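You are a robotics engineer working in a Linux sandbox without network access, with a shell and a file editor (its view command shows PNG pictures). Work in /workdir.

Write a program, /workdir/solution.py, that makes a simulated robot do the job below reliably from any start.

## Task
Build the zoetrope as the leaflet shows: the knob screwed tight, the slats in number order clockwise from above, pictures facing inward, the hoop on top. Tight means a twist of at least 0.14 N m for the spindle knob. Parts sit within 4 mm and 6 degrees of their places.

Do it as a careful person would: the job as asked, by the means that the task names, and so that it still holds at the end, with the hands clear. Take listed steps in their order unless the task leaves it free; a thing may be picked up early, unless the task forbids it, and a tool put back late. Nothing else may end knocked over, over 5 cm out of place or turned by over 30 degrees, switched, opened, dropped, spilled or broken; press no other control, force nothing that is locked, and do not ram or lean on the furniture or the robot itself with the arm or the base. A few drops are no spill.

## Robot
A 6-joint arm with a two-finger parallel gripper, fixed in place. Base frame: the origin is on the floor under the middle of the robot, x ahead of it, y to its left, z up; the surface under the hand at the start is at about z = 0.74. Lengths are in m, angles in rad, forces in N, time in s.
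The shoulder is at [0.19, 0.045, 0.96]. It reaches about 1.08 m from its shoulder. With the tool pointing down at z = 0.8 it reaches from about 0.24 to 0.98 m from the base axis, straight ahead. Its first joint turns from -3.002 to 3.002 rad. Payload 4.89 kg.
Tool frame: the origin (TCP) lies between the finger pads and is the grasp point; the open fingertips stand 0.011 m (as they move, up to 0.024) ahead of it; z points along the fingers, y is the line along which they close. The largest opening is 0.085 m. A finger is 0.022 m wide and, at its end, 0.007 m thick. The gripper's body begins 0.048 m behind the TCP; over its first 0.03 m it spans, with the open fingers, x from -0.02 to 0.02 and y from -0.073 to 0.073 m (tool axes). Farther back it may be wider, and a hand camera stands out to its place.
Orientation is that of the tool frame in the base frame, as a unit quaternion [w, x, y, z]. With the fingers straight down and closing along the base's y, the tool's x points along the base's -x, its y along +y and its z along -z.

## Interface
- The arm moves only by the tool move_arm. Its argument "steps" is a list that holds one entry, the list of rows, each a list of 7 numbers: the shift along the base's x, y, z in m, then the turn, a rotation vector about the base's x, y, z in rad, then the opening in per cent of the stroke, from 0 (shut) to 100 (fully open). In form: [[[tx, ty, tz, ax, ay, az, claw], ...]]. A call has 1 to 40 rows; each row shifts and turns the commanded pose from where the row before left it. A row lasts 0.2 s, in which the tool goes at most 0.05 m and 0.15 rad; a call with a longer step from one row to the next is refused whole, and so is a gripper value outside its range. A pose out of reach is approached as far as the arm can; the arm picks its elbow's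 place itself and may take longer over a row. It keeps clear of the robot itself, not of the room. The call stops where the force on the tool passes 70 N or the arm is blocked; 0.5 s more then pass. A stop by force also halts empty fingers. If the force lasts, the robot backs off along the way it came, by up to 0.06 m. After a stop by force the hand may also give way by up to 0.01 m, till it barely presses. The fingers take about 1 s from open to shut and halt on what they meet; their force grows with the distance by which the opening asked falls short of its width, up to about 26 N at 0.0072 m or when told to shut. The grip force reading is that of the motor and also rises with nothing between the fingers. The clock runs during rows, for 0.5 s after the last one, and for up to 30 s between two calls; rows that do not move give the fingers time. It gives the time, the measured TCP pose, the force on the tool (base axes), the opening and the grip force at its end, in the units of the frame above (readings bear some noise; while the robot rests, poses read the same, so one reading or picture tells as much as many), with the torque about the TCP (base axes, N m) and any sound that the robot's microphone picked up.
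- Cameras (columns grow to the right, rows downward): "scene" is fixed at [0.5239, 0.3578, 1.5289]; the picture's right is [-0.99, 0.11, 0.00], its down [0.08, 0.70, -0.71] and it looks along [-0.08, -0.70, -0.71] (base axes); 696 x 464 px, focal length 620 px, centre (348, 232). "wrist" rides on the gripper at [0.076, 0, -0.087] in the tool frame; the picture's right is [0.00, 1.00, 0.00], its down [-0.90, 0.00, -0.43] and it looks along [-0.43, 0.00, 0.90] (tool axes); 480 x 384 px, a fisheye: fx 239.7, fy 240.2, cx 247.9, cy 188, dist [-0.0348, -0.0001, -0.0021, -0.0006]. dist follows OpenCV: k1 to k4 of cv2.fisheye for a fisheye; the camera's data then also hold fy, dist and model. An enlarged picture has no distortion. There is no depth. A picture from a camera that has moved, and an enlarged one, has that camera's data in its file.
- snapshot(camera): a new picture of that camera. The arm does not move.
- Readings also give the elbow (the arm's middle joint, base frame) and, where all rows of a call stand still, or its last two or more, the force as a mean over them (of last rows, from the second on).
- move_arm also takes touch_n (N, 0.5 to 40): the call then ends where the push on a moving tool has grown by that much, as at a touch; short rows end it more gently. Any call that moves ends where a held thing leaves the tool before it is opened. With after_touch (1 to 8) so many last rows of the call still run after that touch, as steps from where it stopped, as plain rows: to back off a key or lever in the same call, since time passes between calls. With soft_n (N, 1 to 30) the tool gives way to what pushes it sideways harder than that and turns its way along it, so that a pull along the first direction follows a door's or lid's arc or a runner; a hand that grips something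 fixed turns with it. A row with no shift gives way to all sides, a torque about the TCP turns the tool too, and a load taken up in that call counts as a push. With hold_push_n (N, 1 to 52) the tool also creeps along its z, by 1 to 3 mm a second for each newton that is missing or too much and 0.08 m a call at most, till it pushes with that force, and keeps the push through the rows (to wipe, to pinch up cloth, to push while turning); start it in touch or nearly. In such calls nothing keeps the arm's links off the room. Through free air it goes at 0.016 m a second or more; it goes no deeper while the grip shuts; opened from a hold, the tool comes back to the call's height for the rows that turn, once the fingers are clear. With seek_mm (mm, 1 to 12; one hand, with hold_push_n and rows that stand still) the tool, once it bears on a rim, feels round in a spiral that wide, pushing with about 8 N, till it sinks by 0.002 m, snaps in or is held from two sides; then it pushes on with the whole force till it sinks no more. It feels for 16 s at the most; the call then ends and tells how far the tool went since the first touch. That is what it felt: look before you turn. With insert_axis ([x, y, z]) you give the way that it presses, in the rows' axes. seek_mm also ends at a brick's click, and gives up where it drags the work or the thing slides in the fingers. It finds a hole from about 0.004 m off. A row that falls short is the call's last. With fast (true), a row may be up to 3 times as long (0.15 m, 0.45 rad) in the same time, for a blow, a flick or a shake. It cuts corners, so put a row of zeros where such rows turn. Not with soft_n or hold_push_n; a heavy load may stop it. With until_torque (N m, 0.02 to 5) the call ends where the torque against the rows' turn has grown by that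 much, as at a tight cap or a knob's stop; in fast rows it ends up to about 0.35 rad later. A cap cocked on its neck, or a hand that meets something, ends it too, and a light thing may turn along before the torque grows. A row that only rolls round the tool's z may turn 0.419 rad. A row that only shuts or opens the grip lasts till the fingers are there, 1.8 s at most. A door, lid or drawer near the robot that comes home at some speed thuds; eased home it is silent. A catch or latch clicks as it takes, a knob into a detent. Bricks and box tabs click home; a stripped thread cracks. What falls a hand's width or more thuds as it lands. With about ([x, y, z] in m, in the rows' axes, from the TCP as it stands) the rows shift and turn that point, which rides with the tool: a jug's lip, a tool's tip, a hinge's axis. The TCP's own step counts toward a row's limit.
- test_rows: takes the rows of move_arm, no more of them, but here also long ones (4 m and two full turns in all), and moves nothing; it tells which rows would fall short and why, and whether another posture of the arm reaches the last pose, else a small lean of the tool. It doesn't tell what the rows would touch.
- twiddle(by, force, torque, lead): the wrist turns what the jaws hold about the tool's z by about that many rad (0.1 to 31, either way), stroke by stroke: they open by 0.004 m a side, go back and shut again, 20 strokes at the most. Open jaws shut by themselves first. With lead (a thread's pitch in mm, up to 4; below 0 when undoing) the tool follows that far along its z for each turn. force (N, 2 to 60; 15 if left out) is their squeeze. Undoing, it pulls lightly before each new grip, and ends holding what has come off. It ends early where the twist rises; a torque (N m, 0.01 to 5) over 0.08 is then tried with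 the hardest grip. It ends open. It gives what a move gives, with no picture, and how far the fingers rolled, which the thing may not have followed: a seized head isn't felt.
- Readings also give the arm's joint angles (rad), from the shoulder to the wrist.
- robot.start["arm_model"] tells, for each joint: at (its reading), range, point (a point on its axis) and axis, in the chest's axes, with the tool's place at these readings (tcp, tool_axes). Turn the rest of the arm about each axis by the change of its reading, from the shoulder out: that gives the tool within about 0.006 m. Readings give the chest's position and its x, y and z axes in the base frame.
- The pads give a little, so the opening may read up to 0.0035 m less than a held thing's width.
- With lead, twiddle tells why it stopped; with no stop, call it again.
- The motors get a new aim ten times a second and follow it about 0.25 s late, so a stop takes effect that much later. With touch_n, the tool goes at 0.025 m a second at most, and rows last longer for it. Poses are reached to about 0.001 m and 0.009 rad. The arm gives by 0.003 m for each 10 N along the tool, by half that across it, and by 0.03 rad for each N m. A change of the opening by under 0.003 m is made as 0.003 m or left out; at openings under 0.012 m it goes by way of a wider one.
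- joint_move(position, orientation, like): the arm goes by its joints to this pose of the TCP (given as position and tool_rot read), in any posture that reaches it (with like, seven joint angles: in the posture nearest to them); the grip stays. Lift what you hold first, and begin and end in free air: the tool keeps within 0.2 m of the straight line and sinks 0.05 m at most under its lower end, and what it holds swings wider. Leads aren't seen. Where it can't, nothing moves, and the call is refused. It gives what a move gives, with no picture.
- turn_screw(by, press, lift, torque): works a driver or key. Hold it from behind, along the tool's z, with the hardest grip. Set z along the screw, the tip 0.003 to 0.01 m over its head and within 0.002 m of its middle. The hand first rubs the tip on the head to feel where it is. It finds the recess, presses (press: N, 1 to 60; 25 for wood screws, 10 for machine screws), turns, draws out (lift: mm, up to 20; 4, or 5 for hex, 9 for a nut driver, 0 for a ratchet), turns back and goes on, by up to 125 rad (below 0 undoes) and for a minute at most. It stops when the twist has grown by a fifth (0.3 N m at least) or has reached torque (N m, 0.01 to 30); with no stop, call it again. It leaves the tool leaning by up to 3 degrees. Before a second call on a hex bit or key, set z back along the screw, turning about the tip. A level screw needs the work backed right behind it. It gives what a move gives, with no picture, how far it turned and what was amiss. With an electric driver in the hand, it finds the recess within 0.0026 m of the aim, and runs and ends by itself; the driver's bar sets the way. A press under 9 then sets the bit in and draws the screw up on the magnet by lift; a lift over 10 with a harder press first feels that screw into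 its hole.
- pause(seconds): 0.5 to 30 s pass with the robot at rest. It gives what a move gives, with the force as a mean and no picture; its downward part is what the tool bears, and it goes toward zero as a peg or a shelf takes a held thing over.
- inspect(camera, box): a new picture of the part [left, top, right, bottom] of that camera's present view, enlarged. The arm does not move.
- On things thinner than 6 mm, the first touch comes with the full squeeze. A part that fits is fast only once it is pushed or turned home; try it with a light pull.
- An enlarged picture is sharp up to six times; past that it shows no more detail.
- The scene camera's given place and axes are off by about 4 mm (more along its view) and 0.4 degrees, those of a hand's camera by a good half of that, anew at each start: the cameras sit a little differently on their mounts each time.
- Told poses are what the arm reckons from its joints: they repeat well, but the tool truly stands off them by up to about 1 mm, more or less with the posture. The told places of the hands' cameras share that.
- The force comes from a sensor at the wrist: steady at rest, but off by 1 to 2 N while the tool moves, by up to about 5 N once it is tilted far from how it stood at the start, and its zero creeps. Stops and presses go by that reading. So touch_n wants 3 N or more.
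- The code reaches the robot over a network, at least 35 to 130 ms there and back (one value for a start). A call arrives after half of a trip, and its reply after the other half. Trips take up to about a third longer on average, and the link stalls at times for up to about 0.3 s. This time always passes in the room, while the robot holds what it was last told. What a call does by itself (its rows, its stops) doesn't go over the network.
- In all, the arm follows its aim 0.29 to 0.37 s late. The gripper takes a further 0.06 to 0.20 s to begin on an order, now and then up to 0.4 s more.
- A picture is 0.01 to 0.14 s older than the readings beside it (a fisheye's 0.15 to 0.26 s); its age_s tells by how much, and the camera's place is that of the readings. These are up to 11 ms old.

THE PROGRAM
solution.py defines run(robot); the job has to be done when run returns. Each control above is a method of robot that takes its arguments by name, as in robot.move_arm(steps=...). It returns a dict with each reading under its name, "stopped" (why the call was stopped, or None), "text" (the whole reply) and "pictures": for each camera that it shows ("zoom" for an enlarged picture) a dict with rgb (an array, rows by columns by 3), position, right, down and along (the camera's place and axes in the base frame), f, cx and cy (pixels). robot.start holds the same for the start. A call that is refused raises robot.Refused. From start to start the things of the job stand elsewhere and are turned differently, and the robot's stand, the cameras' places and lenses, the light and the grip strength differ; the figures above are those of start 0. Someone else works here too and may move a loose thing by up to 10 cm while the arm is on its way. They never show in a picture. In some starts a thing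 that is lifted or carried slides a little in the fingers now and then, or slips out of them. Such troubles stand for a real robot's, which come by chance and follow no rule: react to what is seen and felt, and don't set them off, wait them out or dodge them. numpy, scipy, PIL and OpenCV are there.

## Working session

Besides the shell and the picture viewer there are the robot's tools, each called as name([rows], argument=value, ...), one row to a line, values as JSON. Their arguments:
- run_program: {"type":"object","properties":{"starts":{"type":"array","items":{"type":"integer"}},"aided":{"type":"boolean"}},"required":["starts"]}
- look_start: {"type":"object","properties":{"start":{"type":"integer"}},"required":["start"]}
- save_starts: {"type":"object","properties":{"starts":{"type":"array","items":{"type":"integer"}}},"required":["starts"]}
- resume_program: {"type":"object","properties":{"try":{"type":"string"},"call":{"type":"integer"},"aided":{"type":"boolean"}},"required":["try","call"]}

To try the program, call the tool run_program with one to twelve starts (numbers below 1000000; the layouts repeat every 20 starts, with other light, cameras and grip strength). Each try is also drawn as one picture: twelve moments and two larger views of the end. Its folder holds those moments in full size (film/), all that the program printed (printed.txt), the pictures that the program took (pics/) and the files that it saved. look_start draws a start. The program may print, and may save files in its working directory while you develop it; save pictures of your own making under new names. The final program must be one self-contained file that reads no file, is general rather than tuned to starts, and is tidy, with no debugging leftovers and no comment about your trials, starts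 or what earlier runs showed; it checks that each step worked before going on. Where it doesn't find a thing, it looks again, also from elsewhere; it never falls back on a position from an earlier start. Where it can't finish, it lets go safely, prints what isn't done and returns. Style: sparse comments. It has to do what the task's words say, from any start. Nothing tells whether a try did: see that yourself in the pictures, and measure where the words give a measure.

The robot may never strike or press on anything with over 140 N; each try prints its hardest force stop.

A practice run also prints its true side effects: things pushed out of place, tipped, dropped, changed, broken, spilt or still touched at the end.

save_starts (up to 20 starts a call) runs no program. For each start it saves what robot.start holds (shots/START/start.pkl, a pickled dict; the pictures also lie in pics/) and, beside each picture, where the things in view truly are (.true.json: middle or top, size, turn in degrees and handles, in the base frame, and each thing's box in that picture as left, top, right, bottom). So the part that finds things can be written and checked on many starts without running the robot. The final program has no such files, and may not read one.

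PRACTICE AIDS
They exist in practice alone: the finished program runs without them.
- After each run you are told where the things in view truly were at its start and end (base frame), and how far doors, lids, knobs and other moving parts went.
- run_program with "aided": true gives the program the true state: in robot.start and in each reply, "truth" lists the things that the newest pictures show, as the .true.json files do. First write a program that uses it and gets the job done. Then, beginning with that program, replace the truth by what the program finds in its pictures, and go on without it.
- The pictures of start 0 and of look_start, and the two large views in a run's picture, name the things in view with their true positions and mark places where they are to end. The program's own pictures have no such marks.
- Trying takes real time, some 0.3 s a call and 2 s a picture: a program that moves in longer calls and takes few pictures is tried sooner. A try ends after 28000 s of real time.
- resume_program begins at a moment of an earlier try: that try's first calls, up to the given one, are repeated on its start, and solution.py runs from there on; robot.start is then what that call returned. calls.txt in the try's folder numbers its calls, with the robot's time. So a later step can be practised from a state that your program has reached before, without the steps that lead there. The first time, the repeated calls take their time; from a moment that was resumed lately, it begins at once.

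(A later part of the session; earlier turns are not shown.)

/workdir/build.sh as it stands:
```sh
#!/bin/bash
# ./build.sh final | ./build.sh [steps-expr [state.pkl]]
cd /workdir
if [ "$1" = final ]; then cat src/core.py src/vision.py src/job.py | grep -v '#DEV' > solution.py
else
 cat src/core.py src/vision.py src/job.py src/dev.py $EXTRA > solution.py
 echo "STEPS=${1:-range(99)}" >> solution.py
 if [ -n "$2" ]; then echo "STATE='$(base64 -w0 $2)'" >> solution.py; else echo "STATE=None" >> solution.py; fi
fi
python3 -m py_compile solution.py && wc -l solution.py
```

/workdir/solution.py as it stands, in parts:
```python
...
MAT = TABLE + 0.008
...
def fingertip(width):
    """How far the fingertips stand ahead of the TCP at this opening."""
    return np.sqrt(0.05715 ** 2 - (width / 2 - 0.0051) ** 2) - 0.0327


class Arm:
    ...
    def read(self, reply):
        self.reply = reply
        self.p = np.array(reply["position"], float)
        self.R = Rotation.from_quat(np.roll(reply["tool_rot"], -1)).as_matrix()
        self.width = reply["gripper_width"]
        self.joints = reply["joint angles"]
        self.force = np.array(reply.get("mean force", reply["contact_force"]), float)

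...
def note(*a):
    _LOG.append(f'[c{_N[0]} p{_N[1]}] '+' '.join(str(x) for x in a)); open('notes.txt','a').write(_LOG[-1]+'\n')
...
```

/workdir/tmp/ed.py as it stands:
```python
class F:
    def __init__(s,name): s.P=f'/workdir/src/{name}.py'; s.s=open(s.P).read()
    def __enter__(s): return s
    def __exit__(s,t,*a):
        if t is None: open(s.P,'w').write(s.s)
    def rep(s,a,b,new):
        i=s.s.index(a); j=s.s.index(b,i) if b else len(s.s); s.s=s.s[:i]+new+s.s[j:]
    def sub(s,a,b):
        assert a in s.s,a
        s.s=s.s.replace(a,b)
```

```bash
cd /workdir && wc -l src/*.py && sed -n '/def follow_rack/,/def slat_pose/p' src/job.py
```

```text
   307 src/core.py
    31 src/dev.py
    24 src/e1.py
    32 src/e2.py
    18 src/e3.py
    38 src/e4.py
    53 src/e5.py
    38 src/e6.py
     7 src/e7.py
    25 src/e8.py
    13 src/e9.py
    46 src/explib.py
  1086 src/job.py
    37 src/vis0.py
   630 src/vision.py
     1 src/x.py
    31 src/x_drop.py
    23 src/x_drop2.py
    18 src/x_drop3.py
    18 src/x_drop4.py
    37 src/x_drop5.py
    41 src/x_drop6.py
    20 src/x_hoop.py
    15 src/x_stand.py
    12 src/x_t.py
  2601 total
    def follow_rack(self):
        """Allows that the rack was moved, and with it the hoop on the same mat."""
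        centre, facing, share = find_rack(self.overlook(self.rack[0], 0.26), *self.rack)
        note('follow', np.round((centre - self.rack[0]) * 1e3, 1), round(facing - self.rack[1], 3), round(share, 2))  #DEV
        if share > 0.6:
            self.hoop = centre + turn((facing - self.rack[1]) * UP) @ (self.hoop - self.rack[0])
            self.rack = centre, facing
        elif self.places:
            self.locate_rack(list(self.places.values()))

    def read_rack(self):
        """Reads which number stands in which place, and makes the slot nearest to the rack the first."""
        view = self.locate_rack(range(12))
        if not view:
            raise Trouble("the rack is not to be seen")
        scores = np.array([number_scores(view, foot, axes) for foot, axes, _ in fit_rack(view, *self.rack, range(12))[2].values()])
        places, numbers = linear_sum_assignment(-scores)
        note('rack', self.rack, numbers + 1, np.round(scores[places, numbers].min(), 2))  #DEV
        if np.median(scores[places, numbers]) < 0.55:
            raise Trouble("the numbers cannot be read")
        self.places = dict(zip(numbers, places))
        self.yaw = self.station() + wrap(12 * (self.yaw - self.station())) / 12

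    def free_places(self):
        return [place for place in range(12) if place not in self.places.values()]

    def station(self):
        """The side of the drum at which the slats go in."""
        return bearing_of(self.rack[0] + 0.08 * heading(self.rack[1]) - self.drum)

    def in_rack(self, k):
        """The foot and the axes of slat k, checked by its number; None if it is not seen in its place."""
        view = k in self.places and self.face_rack(*self.rack)
        if not view:
            return None
        *rack, slats = fit_rack(view, *self.rack, list(self.places.values()))
        foot, axes, share = slats[self.places[k]]
        scores = number_scores(view, foot, axes)
        note('slat', k + 1, np.round(foot, 4), round(share, 2), round(scores[k], 2), np.round((rack[0] - self.rack[0])[:2] * 1e3, 1))  #DEV
        if share > 0.55 and scores[k] > max(0.5, scores.max() - 0.1):
            self.rack = tuple(rack)
            return foot, slat_axes(rack[1])

    def sight_slat(self, k):
        found = self.in_rack(k)
        if not found:
            before = self.rack[0]
            self.follow_rack()
            found = (k not in self.strays or apart(before, self.rack[0]) > 0.004) and self.in_rack(k)
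        return found or self.stand_up(k)

    def examine_slat(self, k, near):
        """Looks at near(height) from two sides, and again where that leaves doubt; the foot and the axes of slat k if it is there."""
        yaw = bearing_of(self.drum - near(0.77))
        for spread in (0.8, 0.5):
            views = self.stereo(near(0.77), 0.08, OVER_SPINDLE, yaw + np.array([spread, -spread, 0, 1.6, -1.6, 3]), 0.04)
            if len(views) < 2:
                return None
            foot, axes, sure = max((find_slat(views, k, near, reach) for reach in (0.018, 0.042)), key=lambda found: found[2])
            centre = foot + SLAT[2] / 2 * axes[:, 2]
            note('loose', np.round(centre, 4), np.round(axes[2], 3), round(sure, 2))  #DEV
            if sure < 0.22 or sure > 0.45 and apart(centre, near(centre[2])) < 0.025:
                break
            near = partial(at_height, centre)
            if abs(axes[2, 1]) < 0.5:
                yaw += wrap(2 * (bearing_of(axes[:, 1]) - yaw)) / 2
        if sure < 0.37:
            return None
        self.strays[k] = centre
        self.places.pop(k, None)
        i = np.argmax(np.abs(axes[2]))
        if abs(axes[2, i]) > np.cos(0.045):
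            axes = turn(swing(axes[:, i] * axes[2, i], UP)) @ axes
        lowest = centre[2] - depth_of(axes)
        lifts = [floor - lowest for floor in FLOORS if abs(floor - lowest) < 0.003]
        return centre + sum(lifts) * UP - SLAT[2] / 2 * axes[:, 2], axes

    def views_round(self, place):
        """Pictures of a place from above and slantwise from chance sides, then of the table farther off; each with its middle."""
        for tile in [place] + sorted([*around(self.drum, 0.2)[::2], self.rack[0], self.hoop], key=lambda p: apart(p, place)):
            middle = at_height(tile, MAT)
            yield self.overlook(middle, 0.22), middle
            if tile is place:
                yaws = self.dice.uniform(0, 2 * np.pi) + np.arange(4) * np.pi / 2
                yield from ((view, middle) for view in self.stereo(middle, 0.17, OVER_ALL, yaws, 0.08))

    def seek_slat(self, k):
        """Looks for a slat where it was last, then round about."""
        last = self.strays.get(k, self.rack[0])
        found = self.examine_slat(k, partial(at_height, last))
        if found:
            return found
        others = [slat_box(*slot_place(self.drum, self.yaw, j))[0] for j in self.standing]
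        others += [rack_place(*self.rack, place) + SLAT[2] / 2 * UP for j, place in self.places.items() if j != k]
        for view, middle in self.views_round(last):
            upright = [spot for spot in slat_spots(view, middle, True) if all(apart(view.onto(spot, p[2]), p) > 0.02 for p in others)]
            fits = [find_slat([view], k, partial(view.onto, spot), 0.018) for spot in slat_spots(view, middle, False)[:7] + upright[:4]]
            for foot, axes, sure in sorted(fits, key=lambda f: -f[2])[:2]:
                found = sure > 0.29 and self.examine_slat(k, partial(view.onto, slat_box(foot, axes)[0]))
                if found:
                    return found
        raise Trouble("it is not to be seen")

    def best_pose(self, options, height):
        """Of (cost, position, axes, ...), the cheapest that the arm reaches, room and strain counted in; less its cost."""
        costs = [cost + 3 * self.crowding(p, R) + self.arm.strain(p, R) for cost, p, R, *_ in options]
        for i in np.argsort(costs)[:40]:
            p, R = options[i][1:3]
            if self.can_approach(p, R, height):
                note('pose', round(costs[i], 2), 'lean', round(np.arcsin(R[2, 0]), 2), 'crowd', round(self.crowding(p, R), 2), np.round(p, 3))  #DEV
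                return options[i][1:]
        raise Trouble("the arm finds no pose for it")

    def parkings(self, grip):
        """Poses that stand the held slat in a free place of the rack; cheap ones are roomy and easy to reach."""
        options = []
        for place, back in product(self.free_places(), (0, np.pi)):
            R = slat_axes(self.rack[1] + back) @ grip[1].T
            p = rack_place(*self.rack, place) - R @ grip[0]
            from_outside, crowding = R[:, 2] @ heading(self.rack[1] + np.pi * (place // 6)) < 0.1, self.crowding(p, R)
            if -R[2, 2] > np.cos(MOST_LEAN) and crowding < (1.2 if from_outside else 0.3) and abs(self.arm.wrist(p, R)) < WRIST_RANGE:
                options.append((crowding + 5 * abs(apart(p - 0.242 * R[:, 2], [0, 0]) - 0.68), p, R))
        return sorted(options, key=lambda option: option[0])

    def can_park(self, grip):
        by_edges_near_top = abs(grip[1][1, 0]) > 0.9 and grip[0] @ grip[1][:, 2] < -0.04
        return by_edges_near_top and any(self.can_approach(p, R, OVER_SLATS) for _, p, R in self.parkings(grip)[:5])

    def fallen_grasps(self, foot, axes, i):
        """Poses with room that take a fallen slat along its axis i; cheap ones let the hand park it."""
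        under = -np.sign((UP + 0.3 * unit((foot - self.drum) * [1, 1, 0])) @ axes[:, 1 - i]) * axes[:, 1 - i]
        for flip, slant in product((0, np.pi), np.arange(-23, 24) / 10):
            R = axes @ down(flip + (1 - i) * np.pi / 2, slant)
            corner = fingertip(SLAT[i]) * R[:, 2] + 0.011 * np.sign(under @ R[:, 0]) * R[:, 0]
            for along in 0.015 * np.arange(5, 0, -1):
                p = foot + along * axes[:, 2] + (SLAT[1 - i] / 2 + 0.0005) * under - corner
                ahead = (foot + SLAT[2] / 2 * axes[:, 2] - p) @ R[:, 2]
                if min(under @ R[:, 2] + 0.1, ahead, -R[2, 2] - np.cos(MOST_LEAN)) > 0 and self.crowding(p, R) < 0.3:
                    parks = self.can_park(((foot - p) @ R, R.T @ axes))
                    yield 0.5 * (R[2, 2] - along / 0.075) + 0.3 * abs(slant) * parks + 3 * (not parks), p, R
                    break

    def face_place(self, place, grip):
        """Holds the slat over a free place and sights both in one picture: the grip anew, and the slat's due foot and axes."""
        arm, top = self.arm, at_height(rack_place(*self.rack, place), RACK_TOP)
        back = np.pi * (arm.R @ grip[1][:, 1] @ heading(self.rack[1]) < 0)
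        for beyond in (0.004, 0.008, 0.002, 0.006):
            R = slat_axes(self.rack[1] + back) @ grip[1].T
            self.move((top + 0.02 * UP + beyond * unit(R[:, 2] * [1, 1, 0]) - R @ grip[0], R), step=0.02, rest=True)
            self.check_held()
            view = self.look(around(top, 0.06), around(top + 0.09 * UP, 0.02))
            foot, axes, share = fit_gripped_slat(view, arm.p, arm.R, grip)
            boxes = [slat_box(rack_place(*self.rack, i), slat_axes(self.rack[1])) for i in self.places.values()]
            centre, facing, found = fit_free_places(view, *self.rack, self.free_places(), boxes + [slat_box(foot, axes), *self.fingers()])
            note('place', place, np.round((centre - at_height(self.rack[0], RACK_TOP)) * 1e3, 1), round(facing - self.rack[1], 3), round(found, 2))  #DEV
            if share > 0.5:
                grip = (foot - arm.p) @ arm.R, arm.R.T @ axes
                if found > 0.45 and axes[2, 2] > np.cos(0.06):
                    self.rack = at_height(centre, MAT), facing
                    return grip, rack_place(centre, facing, place) - SLOT_DEEP * UP, slat_axes(facing + back)
        raise Trouble("its place in the rack is not clear")

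    def park(self, k, grip):
        """Stands the held slat in the rack; gives its foot and axes."""
        p, R = self.best_pose(self.parkings(grip), OVER_SLATS)
        place = min(range(12), key=lambda i: apart(rack_place(*self.rack, i), p + R @ grip[0]))
        self.travel(p + 0.035 * UP, R, OVER_SLATS)
        foot, axes = self.insert(grip, partial(self.face_place, place))
        self.release(0.06)
        self.strays[k] = foot
        return at_height(foot, MAT), axes

    def lay_down(self, grip, place):
        """Lays the held slat there, its top end within easy reach; held by its faces, it is left to tip flat."""
        options, slant = [], 0.9 * grip[1][1, 1]
        for facing, lean in product(np.arange(24) * np.pi / 12, (np.pi / 2, -np.pi / 2)):
            for axes in (slat_axes(facing, lean) @ turn(s * slant * UP) for s in (1, -1)):
                R, centre = axes @ grip[1].T, place + (depth_of(axes) + 0.001) * UP
                if -R[2, 2] > np.cos(MOST_LEAN):
                    cost = 5 * abs(apart(place + 0.15 * axes[:, 2], [0, 0]) - 0.6) + self.dice.uniform(0, 0.2)
                    options.append((cost, centre - SLAT[2] / 2 * axes[:, 2] - R @ grip[0], R))
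        p, R = self.best_pose(options, OVER_SLATS)
        self.travel(p + 0.012 * UP, R, OVER_SLATS)
        self.check_held()
        self.arm.feel(p, R, 4, 0.003)
        self.release(0.05)

    def room(self, points, floor):
        """How far these points are from whatever stops a slat that slides on this floor, and from the table's edge."""
        things = self.things()[:, :3]
        if floor < MAT - 0.003:
            things = np.vstack([things, [at_height(p, 0.028) for p in self.rack[0] + RACK_MAT @ slat_axes(self.rack[1]).T]])
        room = (np.linalg.norm(points[..., None, :2] - things[:, :2], axis=-1) - things[:, 2]).min(-1)
        room = np.minimum(room, 0.29 - (points - self.rack[0]) @ heading(self.rack[1]))
        return np.minimum(np.minimum(room, 3 * room), 0.08)

    def strokes(self, foot, axes):
        """Poses that set the shut fingers on a slat to draw it, or behind its end to push it; a little chance makes tries differ."""
        centre = slat_box(foot, axes)[0]
        floor, push_cost = centre[2] - depth_of(axes), self.dice.uniform(-1.5, 1.5) + (1 if abs(axes[2, 1]) > 0.985 else -1)
        for across, along in product((-0.008, 0.008), (-0.016, 0.015, 0.045, 0.075, 0.106)):
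            spot, pushes = foot + axes @ [across, 0, along] + SLAT[1] / 2 * UP, not 0 < along < SLAT[2]
            if pushes:
                ahead = np.sign(SLAT[2] / 2 - along) * axes[:, 2]
                spot, lead, backs = at_height(spot, floor), centre + 0.02 * ahead, [UP] + tilts(0.2, 4)
                ways = 0.08 * heading(bearing_of(ahead) + np.arange(-2, 3) * 0.2)
                extra = push_cost + 300 * max(0.0, -0.01 - self.room(spot, MAT) / 3)
            else:
                lead, backs, ways, extra = spot, [UP] + tilts(0.3, 8) + tilts(0.6, 12), 0.06 * heading(np.arange(24) * np.pi / 12), 0
            room = np.mean([self.room(lead + share * ways, floor) for share in (0.6, 1, 1.3)], 0)
            best = np.argsort(-room)[:5]
            for yaw, back in product(bearing_of(axes[:, 2]) + np.arange(8) * np.pi / 4, backs):
                R = turn(swing(UP, back)) @ down(yaw)
                p = spot - R @ [*np.clip(-10 * R[2, :2], -1, 1) * [0.011, 0.007] * (not pushes), fingertip(0)]
                clashes = (self.depths(p + np.vstack([[0, 0, 0], ways[best]])[:, None] + SHUT_HAND @ R.T) ** 2).sum(-1)
                cost, i, clash = min((5 * clash - 30 * room[i] + self.arm.strain(p + ways[i], R), i, clash)
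                                     for i, clash in zip(best, clashes[0] + clashes[1:]))
                yield cost + extra - back[2] + self.dice.uniform(0, 0.3), p, R, ways[i], clash, pushes

    def free_slat(self, foot, axes):
        """Draws or pushes a slat into the open; gives about where it then is."""
        arm, centre = self.arm, slat_box(foot, axes)[0]
        p, R, way, clash, pushes = self.best_pose(sorted(self.strokes(foot, axes), key=lambda stroke: stroke[0])[:100], OVER_SPINDLE)
        if self.places and clash > 0.4 and apart(p, self.drum) > 0.075:
            raise Blocked("the other slats hem it in")
        self.travel(p - 0.035 * R[:, 2], R, opening=0)
        arm.feel(p - (0.001 if pushes else 0.008) * UP, R, 4, 0.003)
        note('push' if pushes else 'drag', np.round((arm.p - p) * 1e3, 1), np.round(arm.force, 1), np.round(way, 3), round(clash, 2))  #DEV
        if not pushes:
            arm.send(arm.still(3) + arm.rows([(arm.aim[0] + way, R)], 0.005, 0.1), hold_push_n=5, insert_axis=[0, 0, -1])
        elif arm.p[2] < p[2] + 0.005:
            self.move((at_height(p, max(p[2], arm.p[2]) + 0.0012), R))
            arm.feel(arm.aim[0] + way, R, 4)
        note('stroked', np.round((arm.p - p) * 1e3, 1), np.round(arm.force, 1))  #DEV
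        moved = (arm.p - p) * [1, 1, 0]
        self.move((arm.p + 0.03 * UP, R), step=0.01)
        self.follow_rack()
        return centre + 0.8 * moved

    def lift_clear(self, grip):
        """Moves the slat that was just picked up aside, to where the hand and the slat can rise freely."""
        p, R = self.arm.aim
        slat = grip[0] + np.array(list(product((-0.017, 0.017), [0], np.linspace(0, SLAT[2], 4)))) @ grip[1].T
        body = p + np.vstack([HAND, slat]) @ R.T
        shifts = 0.005 * UP + np.vstack([[0, 0, 0]] + [far * heading(np.arange(16) * np.pi / 8) for far in (0.02, 0.04)])
        passed = np.stack([shifts / 2] + [shifts + rise * UP for rise in (0, 0.02, 0.05)], 1)
        costs = self.depths(body + passed[:, :, None]).sum((1, 2)) + 5 * np.linalg.norm(shifts, axis=1)
        for shift in shifts[np.argsort(costs)[:6]]:
            if self.arm.reaches((p + shift, R)):
                note('clear', np.round(shift, 3), round(costs.min(), 2), round(costs[0], 2))  #DEV
                return self.move((p + shift, R), step=0.015)

    def stand_up(self, k):
        """Finds a slat that is not in the rack and gets it to stand; gives its foot and axes."""
        others = [place for j, place in self.strays.items() if j != k and j not in self.standing]
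        spare = max([self.spare, *around(self.spare, 0.105)], key=lambda p: min([0.095] + [apart(p, place) for place in others]))
        barred = False
        for _ in range(5):
            foot, axes = self.seek_slat(k)
            if axes[2, 2] > 0.95 and (foot[2] > DRUM_FACE - 0.02 or apart(foot, self.drum) > DRUM_RADIUS + 0.05):
                return foot, axes
            i = int(abs(axes[2, 0]) > 0.7)
            grasps = [] if barred else list(self.fallen_grasps(foot, axes, i))
            if not grasps:
                self.strays[k], barred = self.free_slat(foot, axes), False
                continue
            p, R = self.best_pose(grasps, OVER_SPINDLE)
            parks = self.can_park(((foot - p) @ R, R.T @ axes))
            if self.places and not parks and i == 0 and apart(self.strays[k], spare) < 0.005:
                raise Blocked("no free place of the rack is in reach")
            try:
                p, R = self.take(p, R, SLAT[i] + 0.007, SLAT[i], deeper=0.004)
            except Trouble:
                self.let_go()
                barred = True
                continue
            grip = (foot - p) @ R * [1, 0, 1], R.T @ axes
            self.lift_clear(grip)
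            if parks:
                return self.park(k, grip)
            self.lay_down(grip, spare)
            self.strays[k] = spare
        raise Trouble("it cannot be stood up")

    def slat_pose(self, grip, angle, out, over):
```

```bash
cd /workdir/tmp && cat > e_fix.py <<'E'
from ed import *
with F('job') as f:
    f.sub("        elif arm.p[2] < p[2] + 0.005:\n", "        elif arm.p[2] + fingertip(0) * R[2, 2] < MAT + 0.007:\n")
E
python3 e_fix.py && cd .. && rm -rf tmp/src_bak12 && cp -r src tmp/src_bak12 && ./build.sh final && cp solution.py tmp/final_v4.py && wc solution.py && python3 - <<'E'
import ast,re
s=open('/workdir/solution.py').read()
t=ast.parse(s)
names=set()
for n in ast.walk(t):
    if isinstance(n,(ast.FunctionDef,ast.ClassDef)): names.add(n.name)
    if isinstance(n,(ast.Import,ast.ImportFrom)):
        for a in n.names: names.add(a.asname or a.name)
for n in t.body:
    if isinstance(n,ast.Assign):
        for x in ast.walk(n.targets[0]):
            if isinstance(x,ast.Name): names.add(x.id)
for n in sorted(names):
    if len(re.findall(r'\b'+re.escape(n)+r'\b',s))<2: print('unused',n)
print([l for l in s.splitlines() if 'DEV' in l or 'note(' in l or 'open(' in l or 'truth' in l])
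E
python3 -m pyflakes solution.py 2>&1 | head
```

```text
1975 solution.py
  1975  13424 103429 solution.py
unused run
[]
python3.13: No module named pyflakes
```

run_program(starts=[99,149,122,133])

```text
start 99: the program ran to its end; ended at 783 s after 510 calls; force stops 0; side effects: none; picture: runs/062_start99/film.png
truly, at the start (base frame, m): wooden column middle [0.808, -0.353, 0.755], turned -89.0 degrees; brass collar middle [0.695, -0.201, 0.752], turned 115.0 degrees; ball bearing middle [0.695, -0.274, 0.752], turned 115.0 degrees; drum floor middle [0.579, -0.137, 0.762], turned -47.0 degrees; brass collar middle [0.406, -0.573, 0.744], turned -146.0 degrees; picture slat middle [0.286, -0.684, 0.793], turned -134.0 degrees; picture slat middle [0.277, -0.614, 0.793], turned -134.0 degrees; picture slat middle [0.223, -0.749, 0.793], turned -134.0 degrees; picture slat middle [0.152, -0.743, 0.793], turned -134.0 degrees; picture slat middle [0.215, -0.678, 0.793], turned -134.0 degrees; picture slat middle [0.255, -0.717, 0.793], turned -134.0 degrees; picture slat middle [0.308, -0.581, 0.793], turned -134.0 degrees; picture slat middle [0.317, -0.652, 0.793], turned -134.0 degrees; picture slat middle [0.184, -0.711, 0.793], turned -134.0 degrees; picture slat middle [0.192, -0.781, 0.793], turned -134.0 degrees; picture slat middle [0.246, -0.646, 0.793], turned -134.0 degrees
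truly, at the end (base frame, m): drum floor middle [0.402, -0.411, 0.819], turned -135.0 degrees; brass collar middle [0.402, -0.411, 0.838], turned -85.0 degrees; picture slat middle [0.33, -0.431, 0.854], turned 105.0 degrees; picture slat middle [0.333, -0.392, 0.854], turned 75.0 degrees; picture slat middle [0.35, -0.359, 0.854], turned 45.0 degrees; picture slat middle [0.384, -0.342, 0.854], turned 15.0 degrees; picture slat middle [0.422, -0.34, 0.854], turned -15.0 degrees; picture slat middle [0.455, -0.359, 0.854], turned -45.0 degrees; picture slat middle [0.474, -0.392, 0.854], turned -75.0 degrees; picture slat middle [0.474, -0.43, 0.854], turned -105.0 degrees; picture slat middle [0.455, -0.464, 0.854], turned -135.0 degrees; picture slat middle [0.421, -0.481, 0.854], turned -165.0 degrees; picture slat middle [0.383, -0.484, 0.854], turned 165.0 degrees; picture slat middle [0.35, -0.464, 0.854], turned 136.0 degrees; top hoop middle [0.402, -0.411, 0.898], turned -73.0 degrees; spindle knob middle [0.402, -0.411, 0.851], turned -93.0 degrees
The zoetrope is built.

start 149: the program ran to its end; ended at 784 s after 532 calls; force stops 0; side effects: none; picture: runs/062_start149/film.png
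truly, at the start (base frame, m): wooden column middle [0.499, -0.441, 0.763], turned 103.0 degrees; brass collar middle [0.623, -0.247, 0.752], turned -70.0 degrees; ball bearing middle [0.614, -0.408, 0.744], turned -8.0 degrees; drum floor middle [0.439, -0.24, 0.762], turned 49.0 degrees; brass collar middle [0.196, -0.37, 0.744], turned 76.0 degrees; picture slat middle [0.133, -0.762, 0.793], turned -132.0 degrees; picture slat middle [0.122, -0.692, 0.793], turned -132.0 degrees; picture slat middle [0.073, -0.829, 0.793], turned -132.0 degrees; picture slat middle [0.002, -0.826, 0.793], turned -132.0 degrees; picture slat middle [0.062, -0.759, 0.793], turned -132.0 degrees; picture slat middle [0.103, -0.796, 0.793], turned -132.0 degrees; picture slat middle [0.152, -0.658, 0.793], turned -132.0 degrees; picture slat middle [0.163, -0.728, 0.793], turned -132.0 degrees; picture slat middle [0.032, -0.793, 0.793], turned -132.0 degrees; picture slat middle [0.043, -0.863, 0.793], turned -132.0 degrees; picture slat middle [0.092, -0.725, 0.793], turned -132.0 degrees
truly, at the end (base frame, m): brass collar middle [0.262, -0.481, 0.838], turned -97.0 degrees; drum floor middle [0.262, -0.48, 0.819], turned -15.0 degrees; picture slat middle [0.191, -0.499, 0.854], turned 105.0 degrees; picture slat middle [0.191, -0.461, 0.854], turned 75.0 degrees; picture slat middle [0.21, -0.428, 0.854], turned 45.0 degrees; picture slat middle [0.244, -0.409, 0.854], turned 14.0 degrees; picture slat middle [0.282, -0.409, 0.854], turned -16.0 degrees; picture slat middle [0.314, -0.43, 0.854], turned -45.0 degrees; picture slat middle [0.334, -0.462, 0.854], turned -75.0 degrees; picture slat middle [0.334, -0.5, 0.854], turned -105.0 degrees; picture slat middle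 [0.315, -0.533, 0.854], turned -135.0 degrees; picture slat middle [0.282, -0.553, 0.854], turned -165.0 degrees; picture slat middle [0.243, -0.552, 0.854], turned 165.0 degrees; picture slat middle [0.209, -0.533, 0.854], turned 135.0 degrees; top hoop middle [0.262, -0.481, 0.898], turned -29.0 degrees; spindle knob middle [0.262, -0.481, 0.851], turned 126.0 degrees
The zoetrope is built.

start 122: the program ran to its end; ended at 767 s after 508 calls; force stops 0; side effects: none; picture: runs/062_start122/film.png
truly, at the start (base frame, m): wooden column middle [0.69, -0.049, 0.755], turned -160.0 degrees; brass collar middle [0.643, -0.266, 0.752], turned 128.0 degrees; ball bearing middle [0.691, -0.358, 0.744], turned 62.0 degrees; drum floor middle [0.513, -0.209, 0.762], turned -135.0 degrees; brass collar middle [0.78, -0.222, 0.75], turned -7.0 degrees; picture slat middle [0.24, -0.726, 0.793], turned -137.0 degrees; picture slat middle [0.236, -0.656, 0.793], turned -137.0 degrees; picture slat middle [0.174, -0.788, 0.793], turned -137.0 degrees; picture slat middle [0.104, -0.778, 0.793], turned -137.0 degrees; picture slat middle [0.17, -0.717, 0.793], turned -137.0 degrees; picture slat middle [0.207, -0.757, 0.793], turned -137.0 degrees; picture slat middle [0.269, -0.625, 0.793], turned -137.0 degrees; picture slat middle [0.273, -0.696, 0.793], turned -137.0 degrees; picture slat middle [0.137, -0.747, 0.793], turned -137.0 degrees; picture slat middle [0.141, -0.818, 0.793], turned -137.0 degrees; picture slat middle [0.203, -0.686, 0.793], turned -137.0 degrees
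truly, at the end (base frame, m): wooden column middle [0.367, -0.445, 0.773], turned 157.0 degrees; drum floor middle [0.368, -0.445, 0.819], turned 164.0 degrees; brass collar middle [0.368, -0.446, 0.838], turned -133.0 degrees; picture slat middle [0.296, -0.462, 0.854], turned 104.0 degrees; picture slat middle [0.298, -0.424, 0.854], turned 74.0 degrees; picture slat middle [0.317, -0.392, 0.854], turned 44.0 degrees; picture slat middle [0.351, -0.373, 0.854], turned 14.0 degrees; picture slat middle [0.389, -0.374, 0.854], turned -17.0 degrees; picture slat middle [0.422, -0.394, 0.854], turned -46.0 degrees; picture slat middle [0.44, -0.428, 0.854], turned -76.0 degrees; picture slat middle [0.439, -0.466, 0.854], turned -106.0 degrees; picture slat middle [0.419, -0.499, 0.854], turned -137.0 degrees; picture slat middle [0.385, -0.517, 0.854], turned -166.0 degrees; picture slat middle [0.347, -0.516, 0.854], turned 164.0 degrees; picture slat middle [0.315, -0.496, 0.854], turned 134.0 degrees; top hoop middle [0.368, -0.445, 0.898], turned -40.0 degrees
The zoetrope is built.

start 133: the program ran to its end; ended at 783 s after 532 calls; force stops 0; side effects: none; picture: runs/062_start133/film.png
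truly, at the start (base frame, m): wooden column middle [0.811, -0.355, 0.755], turned -165.0 degrees; brass collar middle [0.718, -0.152, 0.752], turned 114.0 degrees; ball bearing middle [0.672, -0.269, 0.752], turned -136.0 degrees; drum floor middle [0.562, -0.201, 0.762], turned 133.0 degrees; brass collar middle [0.383, -0.272, 0.744], turned 173.0 degrees; picture slat middle [0.288, -0.69, 0.793], turned -134.0 degrees; picture slat middle [0.28, -0.619, 0.793], turned -134.0 degrees; picture slat middle [0.225, -0.754, 0.793], turned -134.0 degrees; picture slat middle [0.154, -0.748, 0.793], turned -134.0 degrees; picture slat middle [0.217, -0.683, 0.793], turned -134.0 degrees; picture slat middle [0.257, -0.722, 0.793], turned -134.0 degrees; picture slat middle [0.312, -0.587, 0.793], turned -134.0 degrees; picture slat middle [0.32, -0.657, 0.793], turned -134.0 degrees; picture slat middle [0.186, -0.715, 0.793], turned -134.0 degrees; picture slat middle [0.194, -0.786, 0.793], turned -134.0 degrees; picture slat middle [0.249, -0.651, 0.793], turned -134.0 degrees
truly, at the end (base frame, m): brass collar middle [0.402, -0.41, 0.838], turned 56.0 degrees; drum floor middle [0.402, -0.41, 0.819], turned 76.0 degrees; picture slat middle [0.331, -0.43, 0.854], turned 106.0 degrees; picture slat middle [0.331, -0.392, 0.854], turned 76.0 degrees; picture slat middle [0.351, -0.36, 0.854], turned 46.0 degrees; picture slat middle [0.383, -0.339, 0.854], turned 16.0 degrees; picture slat middle [0.421, -0.338, 0.854], turned -14.0 degrees; picture slat middle [0.453, -0.359, 0.854], turned -44.0 degrees; picture slat middle [0.474, -0.39, 0.854], turned -74.0 degrees; picture slat middle [0.474, -0.428, 0.854], turned -104.0 degrees; picture slat middle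 [0.456, -0.462, 0.854], turned -134.0 degrees; picture slat middle [0.423, -0.481, 0.854], turned -164.0 degrees; picture slat middle [0.384, -0.482, 0.854], turned 166.0 degrees; picture slat middle [0.35, -0.464, 0.854], turned 136.0 degrees; top hoop middle [0.402, -0.411, 0.898], turned -154.0 degrees; spindle knob middle [0.402, -0.41, 0.851], turned -126.0 degrees
Trouble with slat 4: stopped in row 3: the held thing left the tool; the commanded pose is now the measured one
The zoetrope is built.
```

View /workdir/runs/062_start122/film.png

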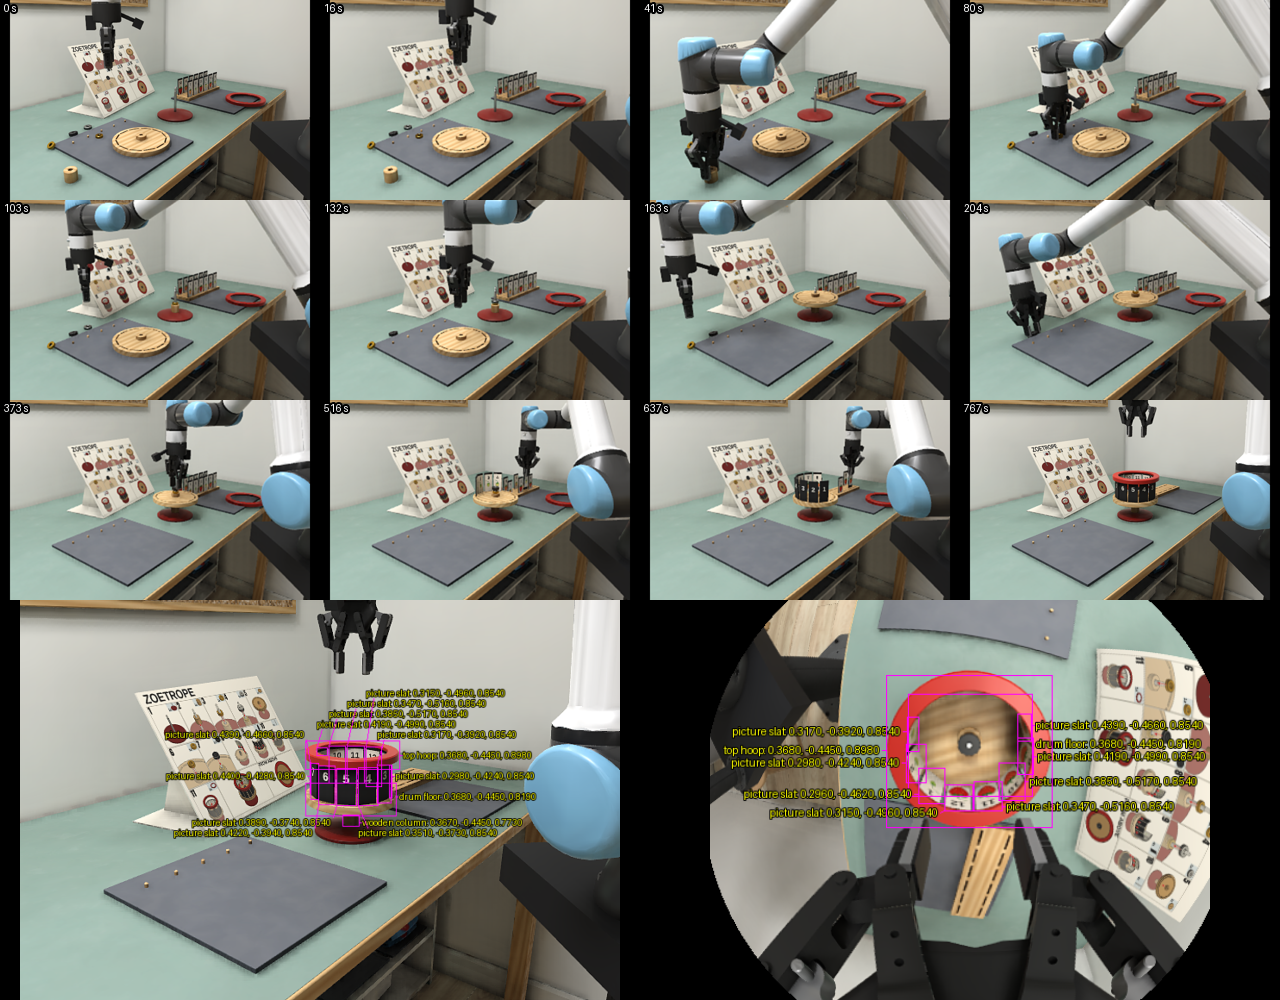

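```bash
cd /workdir; ls runs/062_start122 runs/062_start122/film; cat runs/062_start122/printed.txt; grep -n -i 'twiddle' runs/062_start122/calls.txt | head -20
```

```text
runs/062_start122:
calls.txt
film
film.png
pics
printed.txt
solution.py

runs/062_start122/film:
00_0s.png
01_16s.png
02_41s.png
03_80s.png
04_103s.png
05_132s.png
06_163s.png
07_204s.png
08_373s.png
09_516s.png
10_637s.png
11_767s.png
The zoetrope is built.
176:176 284.3 s twiddle
177:177 347.2 s twiddle
178:178 373.4 s twiddle
```

run_program(starts=[83,85,90,91])

```text
start 83: the program ran to its end; ended at 782 s after 519 calls; force stops 0; side effects: none; picture: runs/063_start83/film.png
truly, at the start (base frame, m): wooden column middle [0.549, -0.419, 0.763], turned -37.0 degrees; brass collar middle [0.678, -0.276, 0.752], turned 135.0 degrees; ball bearing middle [0.695, -0.341, 0.752], turned 174.0 degrees; drum floor middle [0.512, -0.279, 0.762], turned -133.0 degrees; brass collar middle [0.273, -0.45, 0.744], turned -80.0 degrees; picture slat middle [0.25, -0.791, 0.793], turned -135.0 degrees; picture slat middle [0.243, -0.721, 0.793], turned -135.0 degrees; picture slat middle [0.187, -0.855, 0.793], turned -135.0 degrees; picture slat middle [0.116, -0.848, 0.793], turned -135.0 degrees; picture slat middle [0.18, -0.784, 0.793], turned -135.0 degrees; picture slat middle [0.218, -0.823, 0.793], turned -135.0 degrees; picture slat middle [0.275, -0.689, 0.793], turned -135.0 degrees; picture slat middle [0.282, -0.76, 0.793], turned -135.0 degrees; picture slat middle [0.148, -0.816, 0.793], turned -135.0 degrees; picture slat middle [0.155, -0.887, 0.793], turned -135.0 degrees; picture slat middle [0.211, -0.753, 0.793], turned -135.0 degrees
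truly, at the end (base frame, m): drum floor middle [0.367, -0.516, 0.819], turned 165.0 degrees; brass collar middle [0.367, -0.517, 0.838], turned -142.0 degrees; picture slat middle [0.296, -0.535, 0.854], turned 105.0 degrees; picture slat middle [0.295, -0.497, 0.854], turned 75.0 degrees; picture slat middle [0.315, -0.464, 0.854], turned 45.0 degrees; picture slat middle [0.348, -0.445, 0.854], turned 15.0 degrees; picture slat middle [0.386, -0.445, 0.854], turned -15.0 degrees; picture slat middle [0.419, -0.464, 0.854], turned -45.0 degrees; picture slat middle [0.438, -0.497, 0.854], turned -75.0 degrees; picture slat middle [0.438, -0.535, 0.854], turned -104.0 degrees; picture slat middle [0.419, -0.568, 0.854], turned -134.0 degrees; picture slat middle [0.386, -0.588, 0.854], turned -164.0 degrees; picture slat middle [0.348, -0.588, 0.854], turned 166.0 degrees; picture slat middle [0.314, -0.569, 0.854], turned 136.0 degrees; top hoop middle [0.367, -0.518, 0.898], turned 127.0 degrees; spindle knob middle [0.367, -0.517, 0.851], turned 134.0 degrees
The zoetrope is built.

start 85: the program ran to its end; ended at 800 s after 569 calls; force stops 0; side effects: none; picture: runs/063_start85/film.png
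truly, at the start (base frame, m): wooden column middle [0.731, -0.221, 0.755], turned -8.0 degrees; brass collar middle [0.558, -0.227, 0.752], turned 39.0 degrees; ball bearing middle [0.608, -0.353, 0.751], turned -155.0 degrees; drum floor middle [0.431, -0.3, 0.762], turned 41.0 degrees; brass collar middle [0.167, -0.426, 0.744], turned 84.0 degrees; picture slat middle [0.148, -0.751, 0.793], turned -128.0 degrees; picture slat middle [0.133, -0.682, 0.793], turned -128.0 degrees; picture slat middle [0.092, -0.822, 0.793], turned -128.0 degrees; picture slat middle [0.021, -0.823, 0.793], turned -128.0 degrees; picture slat middle [0.077, -0.753, 0.793], turned -128.0 degrees; picture slat middle [0.12, -0.787, 0.793], turned -128.0 degrees; picture slat middle [0.16, -0.646, 0.793], turned -128.0 degrees; picture slat middle [0.176, -0.716, 0.793], turned -128.0 degrees; picture slat middle [0.049, -0.788, 0.793], turned -128.0 degrees; picture slat middle [0.064, -0.857, 0.793], turned -128.0 degrees; picture slat middle [0.105, -0.717, 0.793], turned -128.0 degrees
truly, at the end (base frame, m): drum floor middle [0.262, -0.481, 0.819], turned -44.0 degrees; brass collar middle [0.262, -0.481, 0.838], turned 0.0 degrees; picture slat middle [0.19, -0.501, 0.854], turned 106.0 degrees; picture slat middle [0.191, -0.463, 0.854], turned 76.0 degrees; picture slat middle [0.209, -0.429, 0.854], turned 46.0 degrees; picture slat middle [0.242, -0.41, 0.854], turned 16.0 degrees; picture slat middle [0.314, -0.427, 0.854], turned -44.0 degrees; picture slat middle [0.334, -0.46, 0.854], turned -74.0 degrees; picture slat middle [0.334, -0.498, 0.854], turned -104.0 degrees; picture slat middle [0.315, -0.531, 0.854], turned -134.0 degrees; picture slat middle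 [0.283, -0.552, 0.854], turned -163.0 degrees; picture slat middle [0.245, -0.553, 0.854], turned 166.0 degrees; picture slat middle [0.213, -0.533, 0.854], turned 136.0 degrees; top hoop middle [0.262, -0.482, 0.898], turned -106.0 degrees; spindle knob middle [0.262, -0.481, 0.851], turned 103.0 degrees; zoetrope foot middle [0.262, -0.481, 0.799], turned -135.0 degrees
Trouble with slat 5: stopped in row 3: the held thing left the tool; the commanded pose is now the measured one
The zoetrope is built.

start 90: the program ran to its end; ended at 911 s after 630 calls; force stops 0; side effects: none; picture: runs/063_start90/film.png
truly, at the start (base frame, m): wooden column middle [0.293, -0.393, 0.755], turned 87.0 degrees; brass collar middle [0.672, -0.262, 0.752], turned 2.0 degrees; ball bearing middle [0.753, -0.407, 0.744], turned -31.0 degrees; drum floor middle [0.513, -0.279, 0.762], turned -135.0 degrees; brass collar middle [0.65, -0.437, 0.75], turned 20.0 degrees; picture slat middle [0.258, -0.8, 0.793], turned -134.0 degrees; picture slat middle [0.249, -0.73, 0.793], turned -134.0 degrees; picture slat middle [0.196, -0.866, 0.793], turned -134.0 degrees; picture slat middle [0.125, -0.86, 0.793], turned -134.0 degrees; picture slat middle [0.187, -0.795, 0.793], turned -134.0 degrees; picture slat middle [0.227, -0.833, 0.793], turned -134.0 degrees; picture slat middle [0.28, -0.697, 0.793], turned -134.0 degrees; picture slat middle [0.289, -0.768, 0.793], turned -134.0 degrees; picture slat middle [0.156, -0.828, 0.793], turned -134.0 degrees; picture slat middle [0.165, -0.898, 0.793], turned -134.0 degrees; picture slat middle [0.218, -0.763, 0.793], turned -134.0 degrees
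truly, at the end (base frame, m): drum floor middle [0.367, -0.516, 0.819], turned 138.0 degrees; brass collar middle [0.367, -0.516, 0.838], turned -57.0 degrees; picture slat middle [0.298, -0.537, 0.854], turned 108.0 degrees; picture slat middle [0.297, -0.5, 0.854], turned 78.0 degrees; picture slat middle [0.314, -0.467, 0.854], turned 48.0 degrees; picture slat middle [0.345, -0.445, 0.854], turned 17.0 degrees; picture slat middle [0.417, -0.461, 0.854], turned -42.0 degrees; picture slat middle [0.438, -0.493, 0.854], turned -73.0 degrees; picture slat middle [0.439, -0.532, 0.854], turned -102.0 degrees; picture slat middle [0.422, -0.566, 0.854], turned -132.0 degrees; picture slat middle [0.389, -0.586, 0.854], turned -162.0 degrees; picture slat middle [0.351, -0.588, 0.854], turned 168.0 degrees; picture slat middle [0.317, -0.57, 0.854], turned 138.0 degrees; top hoop middle [0.367, -0.516, 0.898], turned 88.0 degrees; spindle knob middle [0.366, -0.516, 0.851], turned 40.0 degrees; zoetrope foot middle [0.366, -0.516, 0.799], turned -135.0 degrees
Trouble with the bearing: the fingers did not close on it as they should
Trouble with the bearing: stopped in row 4: the held thing left the tool; the commanded pose is now the measured one
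Trouble with slat 10: stopped in row 3: the held thing left the tool; the commanded pose is now the measured one
The zoetrope is built.

start 91: the program ran to its end; ended at 809 s after 550 calls; force stops 0; side effects: none; picture: runs/063_start91/film.png
truly, at the start (base frame, m): wooden column middle [0.796, -0.061, 0.755], turned 165.0 degrees; brass collar middle [0.738, 0.268, 0.752], turned -75.0 degrees; ball bearing middle [0.866, 0.204, 0.744], turned 158.0 degrees; drum floor middle [0.671, 0.089, 0.762], turned 90.0 degrees; brass collar middle [0.522, -0.106, 0.744], turned -78.0 degrees; picture slat middle [0.791, -0.425, 0.793], turned -91.0 degrees; picture slat middle [0.737, -0.379, 0.793], turned -91.0 degrees; picture slat middle [0.789, -0.515, 0.793], turned -91.0 degrees; picture slat middle [0.733, -0.559, 0.793], turned -91.0 degrees; picture slat middle [0.735, -0.469, 0.793], turned -91.0 degrees; picture slat middle [0.79, -0.47, 0.793], turned -91.0 degrees; picture slat middle [0.738, -0.334, 0.793], turned -91.0 degrees; picture slat middle [0.792, -0.38, 0.793], turned -91.0 degrees; picture slat middle [0.734, -0.514, 0.793], turned -91.0 degrees; picture slat middle [0.788, -0.56, 0.793], turned -91.0 degrees; picture slat middle [0.736, -0.424, 0.793], turned -91.0 degrees
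truly, at the end (base frame, m): brass collar middle [0.675, -0.155, 0.838], turned -137.0 degrees; drum floor middle [0.674, -0.155, 0.819], turned 30.0 degrees; picture slat middle [0.639, -0.218, 0.854], turned 150.0 degrees; picture slat middle [0.61, -0.192, 0.854], turned 120.0 degrees; picture slat middle [0.602, -0.155, 0.854], turned 90.0 degrees; picture slat middle [0.61, -0.118, 0.854], turned 60.0 degrees; picture slat middle [0.674, -0.081, 0.854], turned 0.0 degrees; picture slat middle [0.711, -0.091, 0.854], turned -30.0 degrees; picture slat middle [0.738, -0.118, 0.854], turned -60.0 degrees; picture slat middle [0.748, -0.155, 0.854], turned -89.0 degrees; picture slat middle [0.739, -0.192, 0.854], turned -119.0 degrees; picture slat middle [0.712, -0.219, 0.854], turned -149.0 degrees; picture slat middle [0.675, -0.229, 0.854], turned -179.0 degrees; top hoop middle [0.675, -0.156, 0.898], turned 158.0 degrees; spindle knob middle [0.675, -0.155, 0.851], turned 117.0 degrees; zoetrope foot middle [0.675, -0.155, 0.799], turned -90.0 degrees
Trouble with the column: the fingers did not close on it as they should
The zoetrope is built.
```

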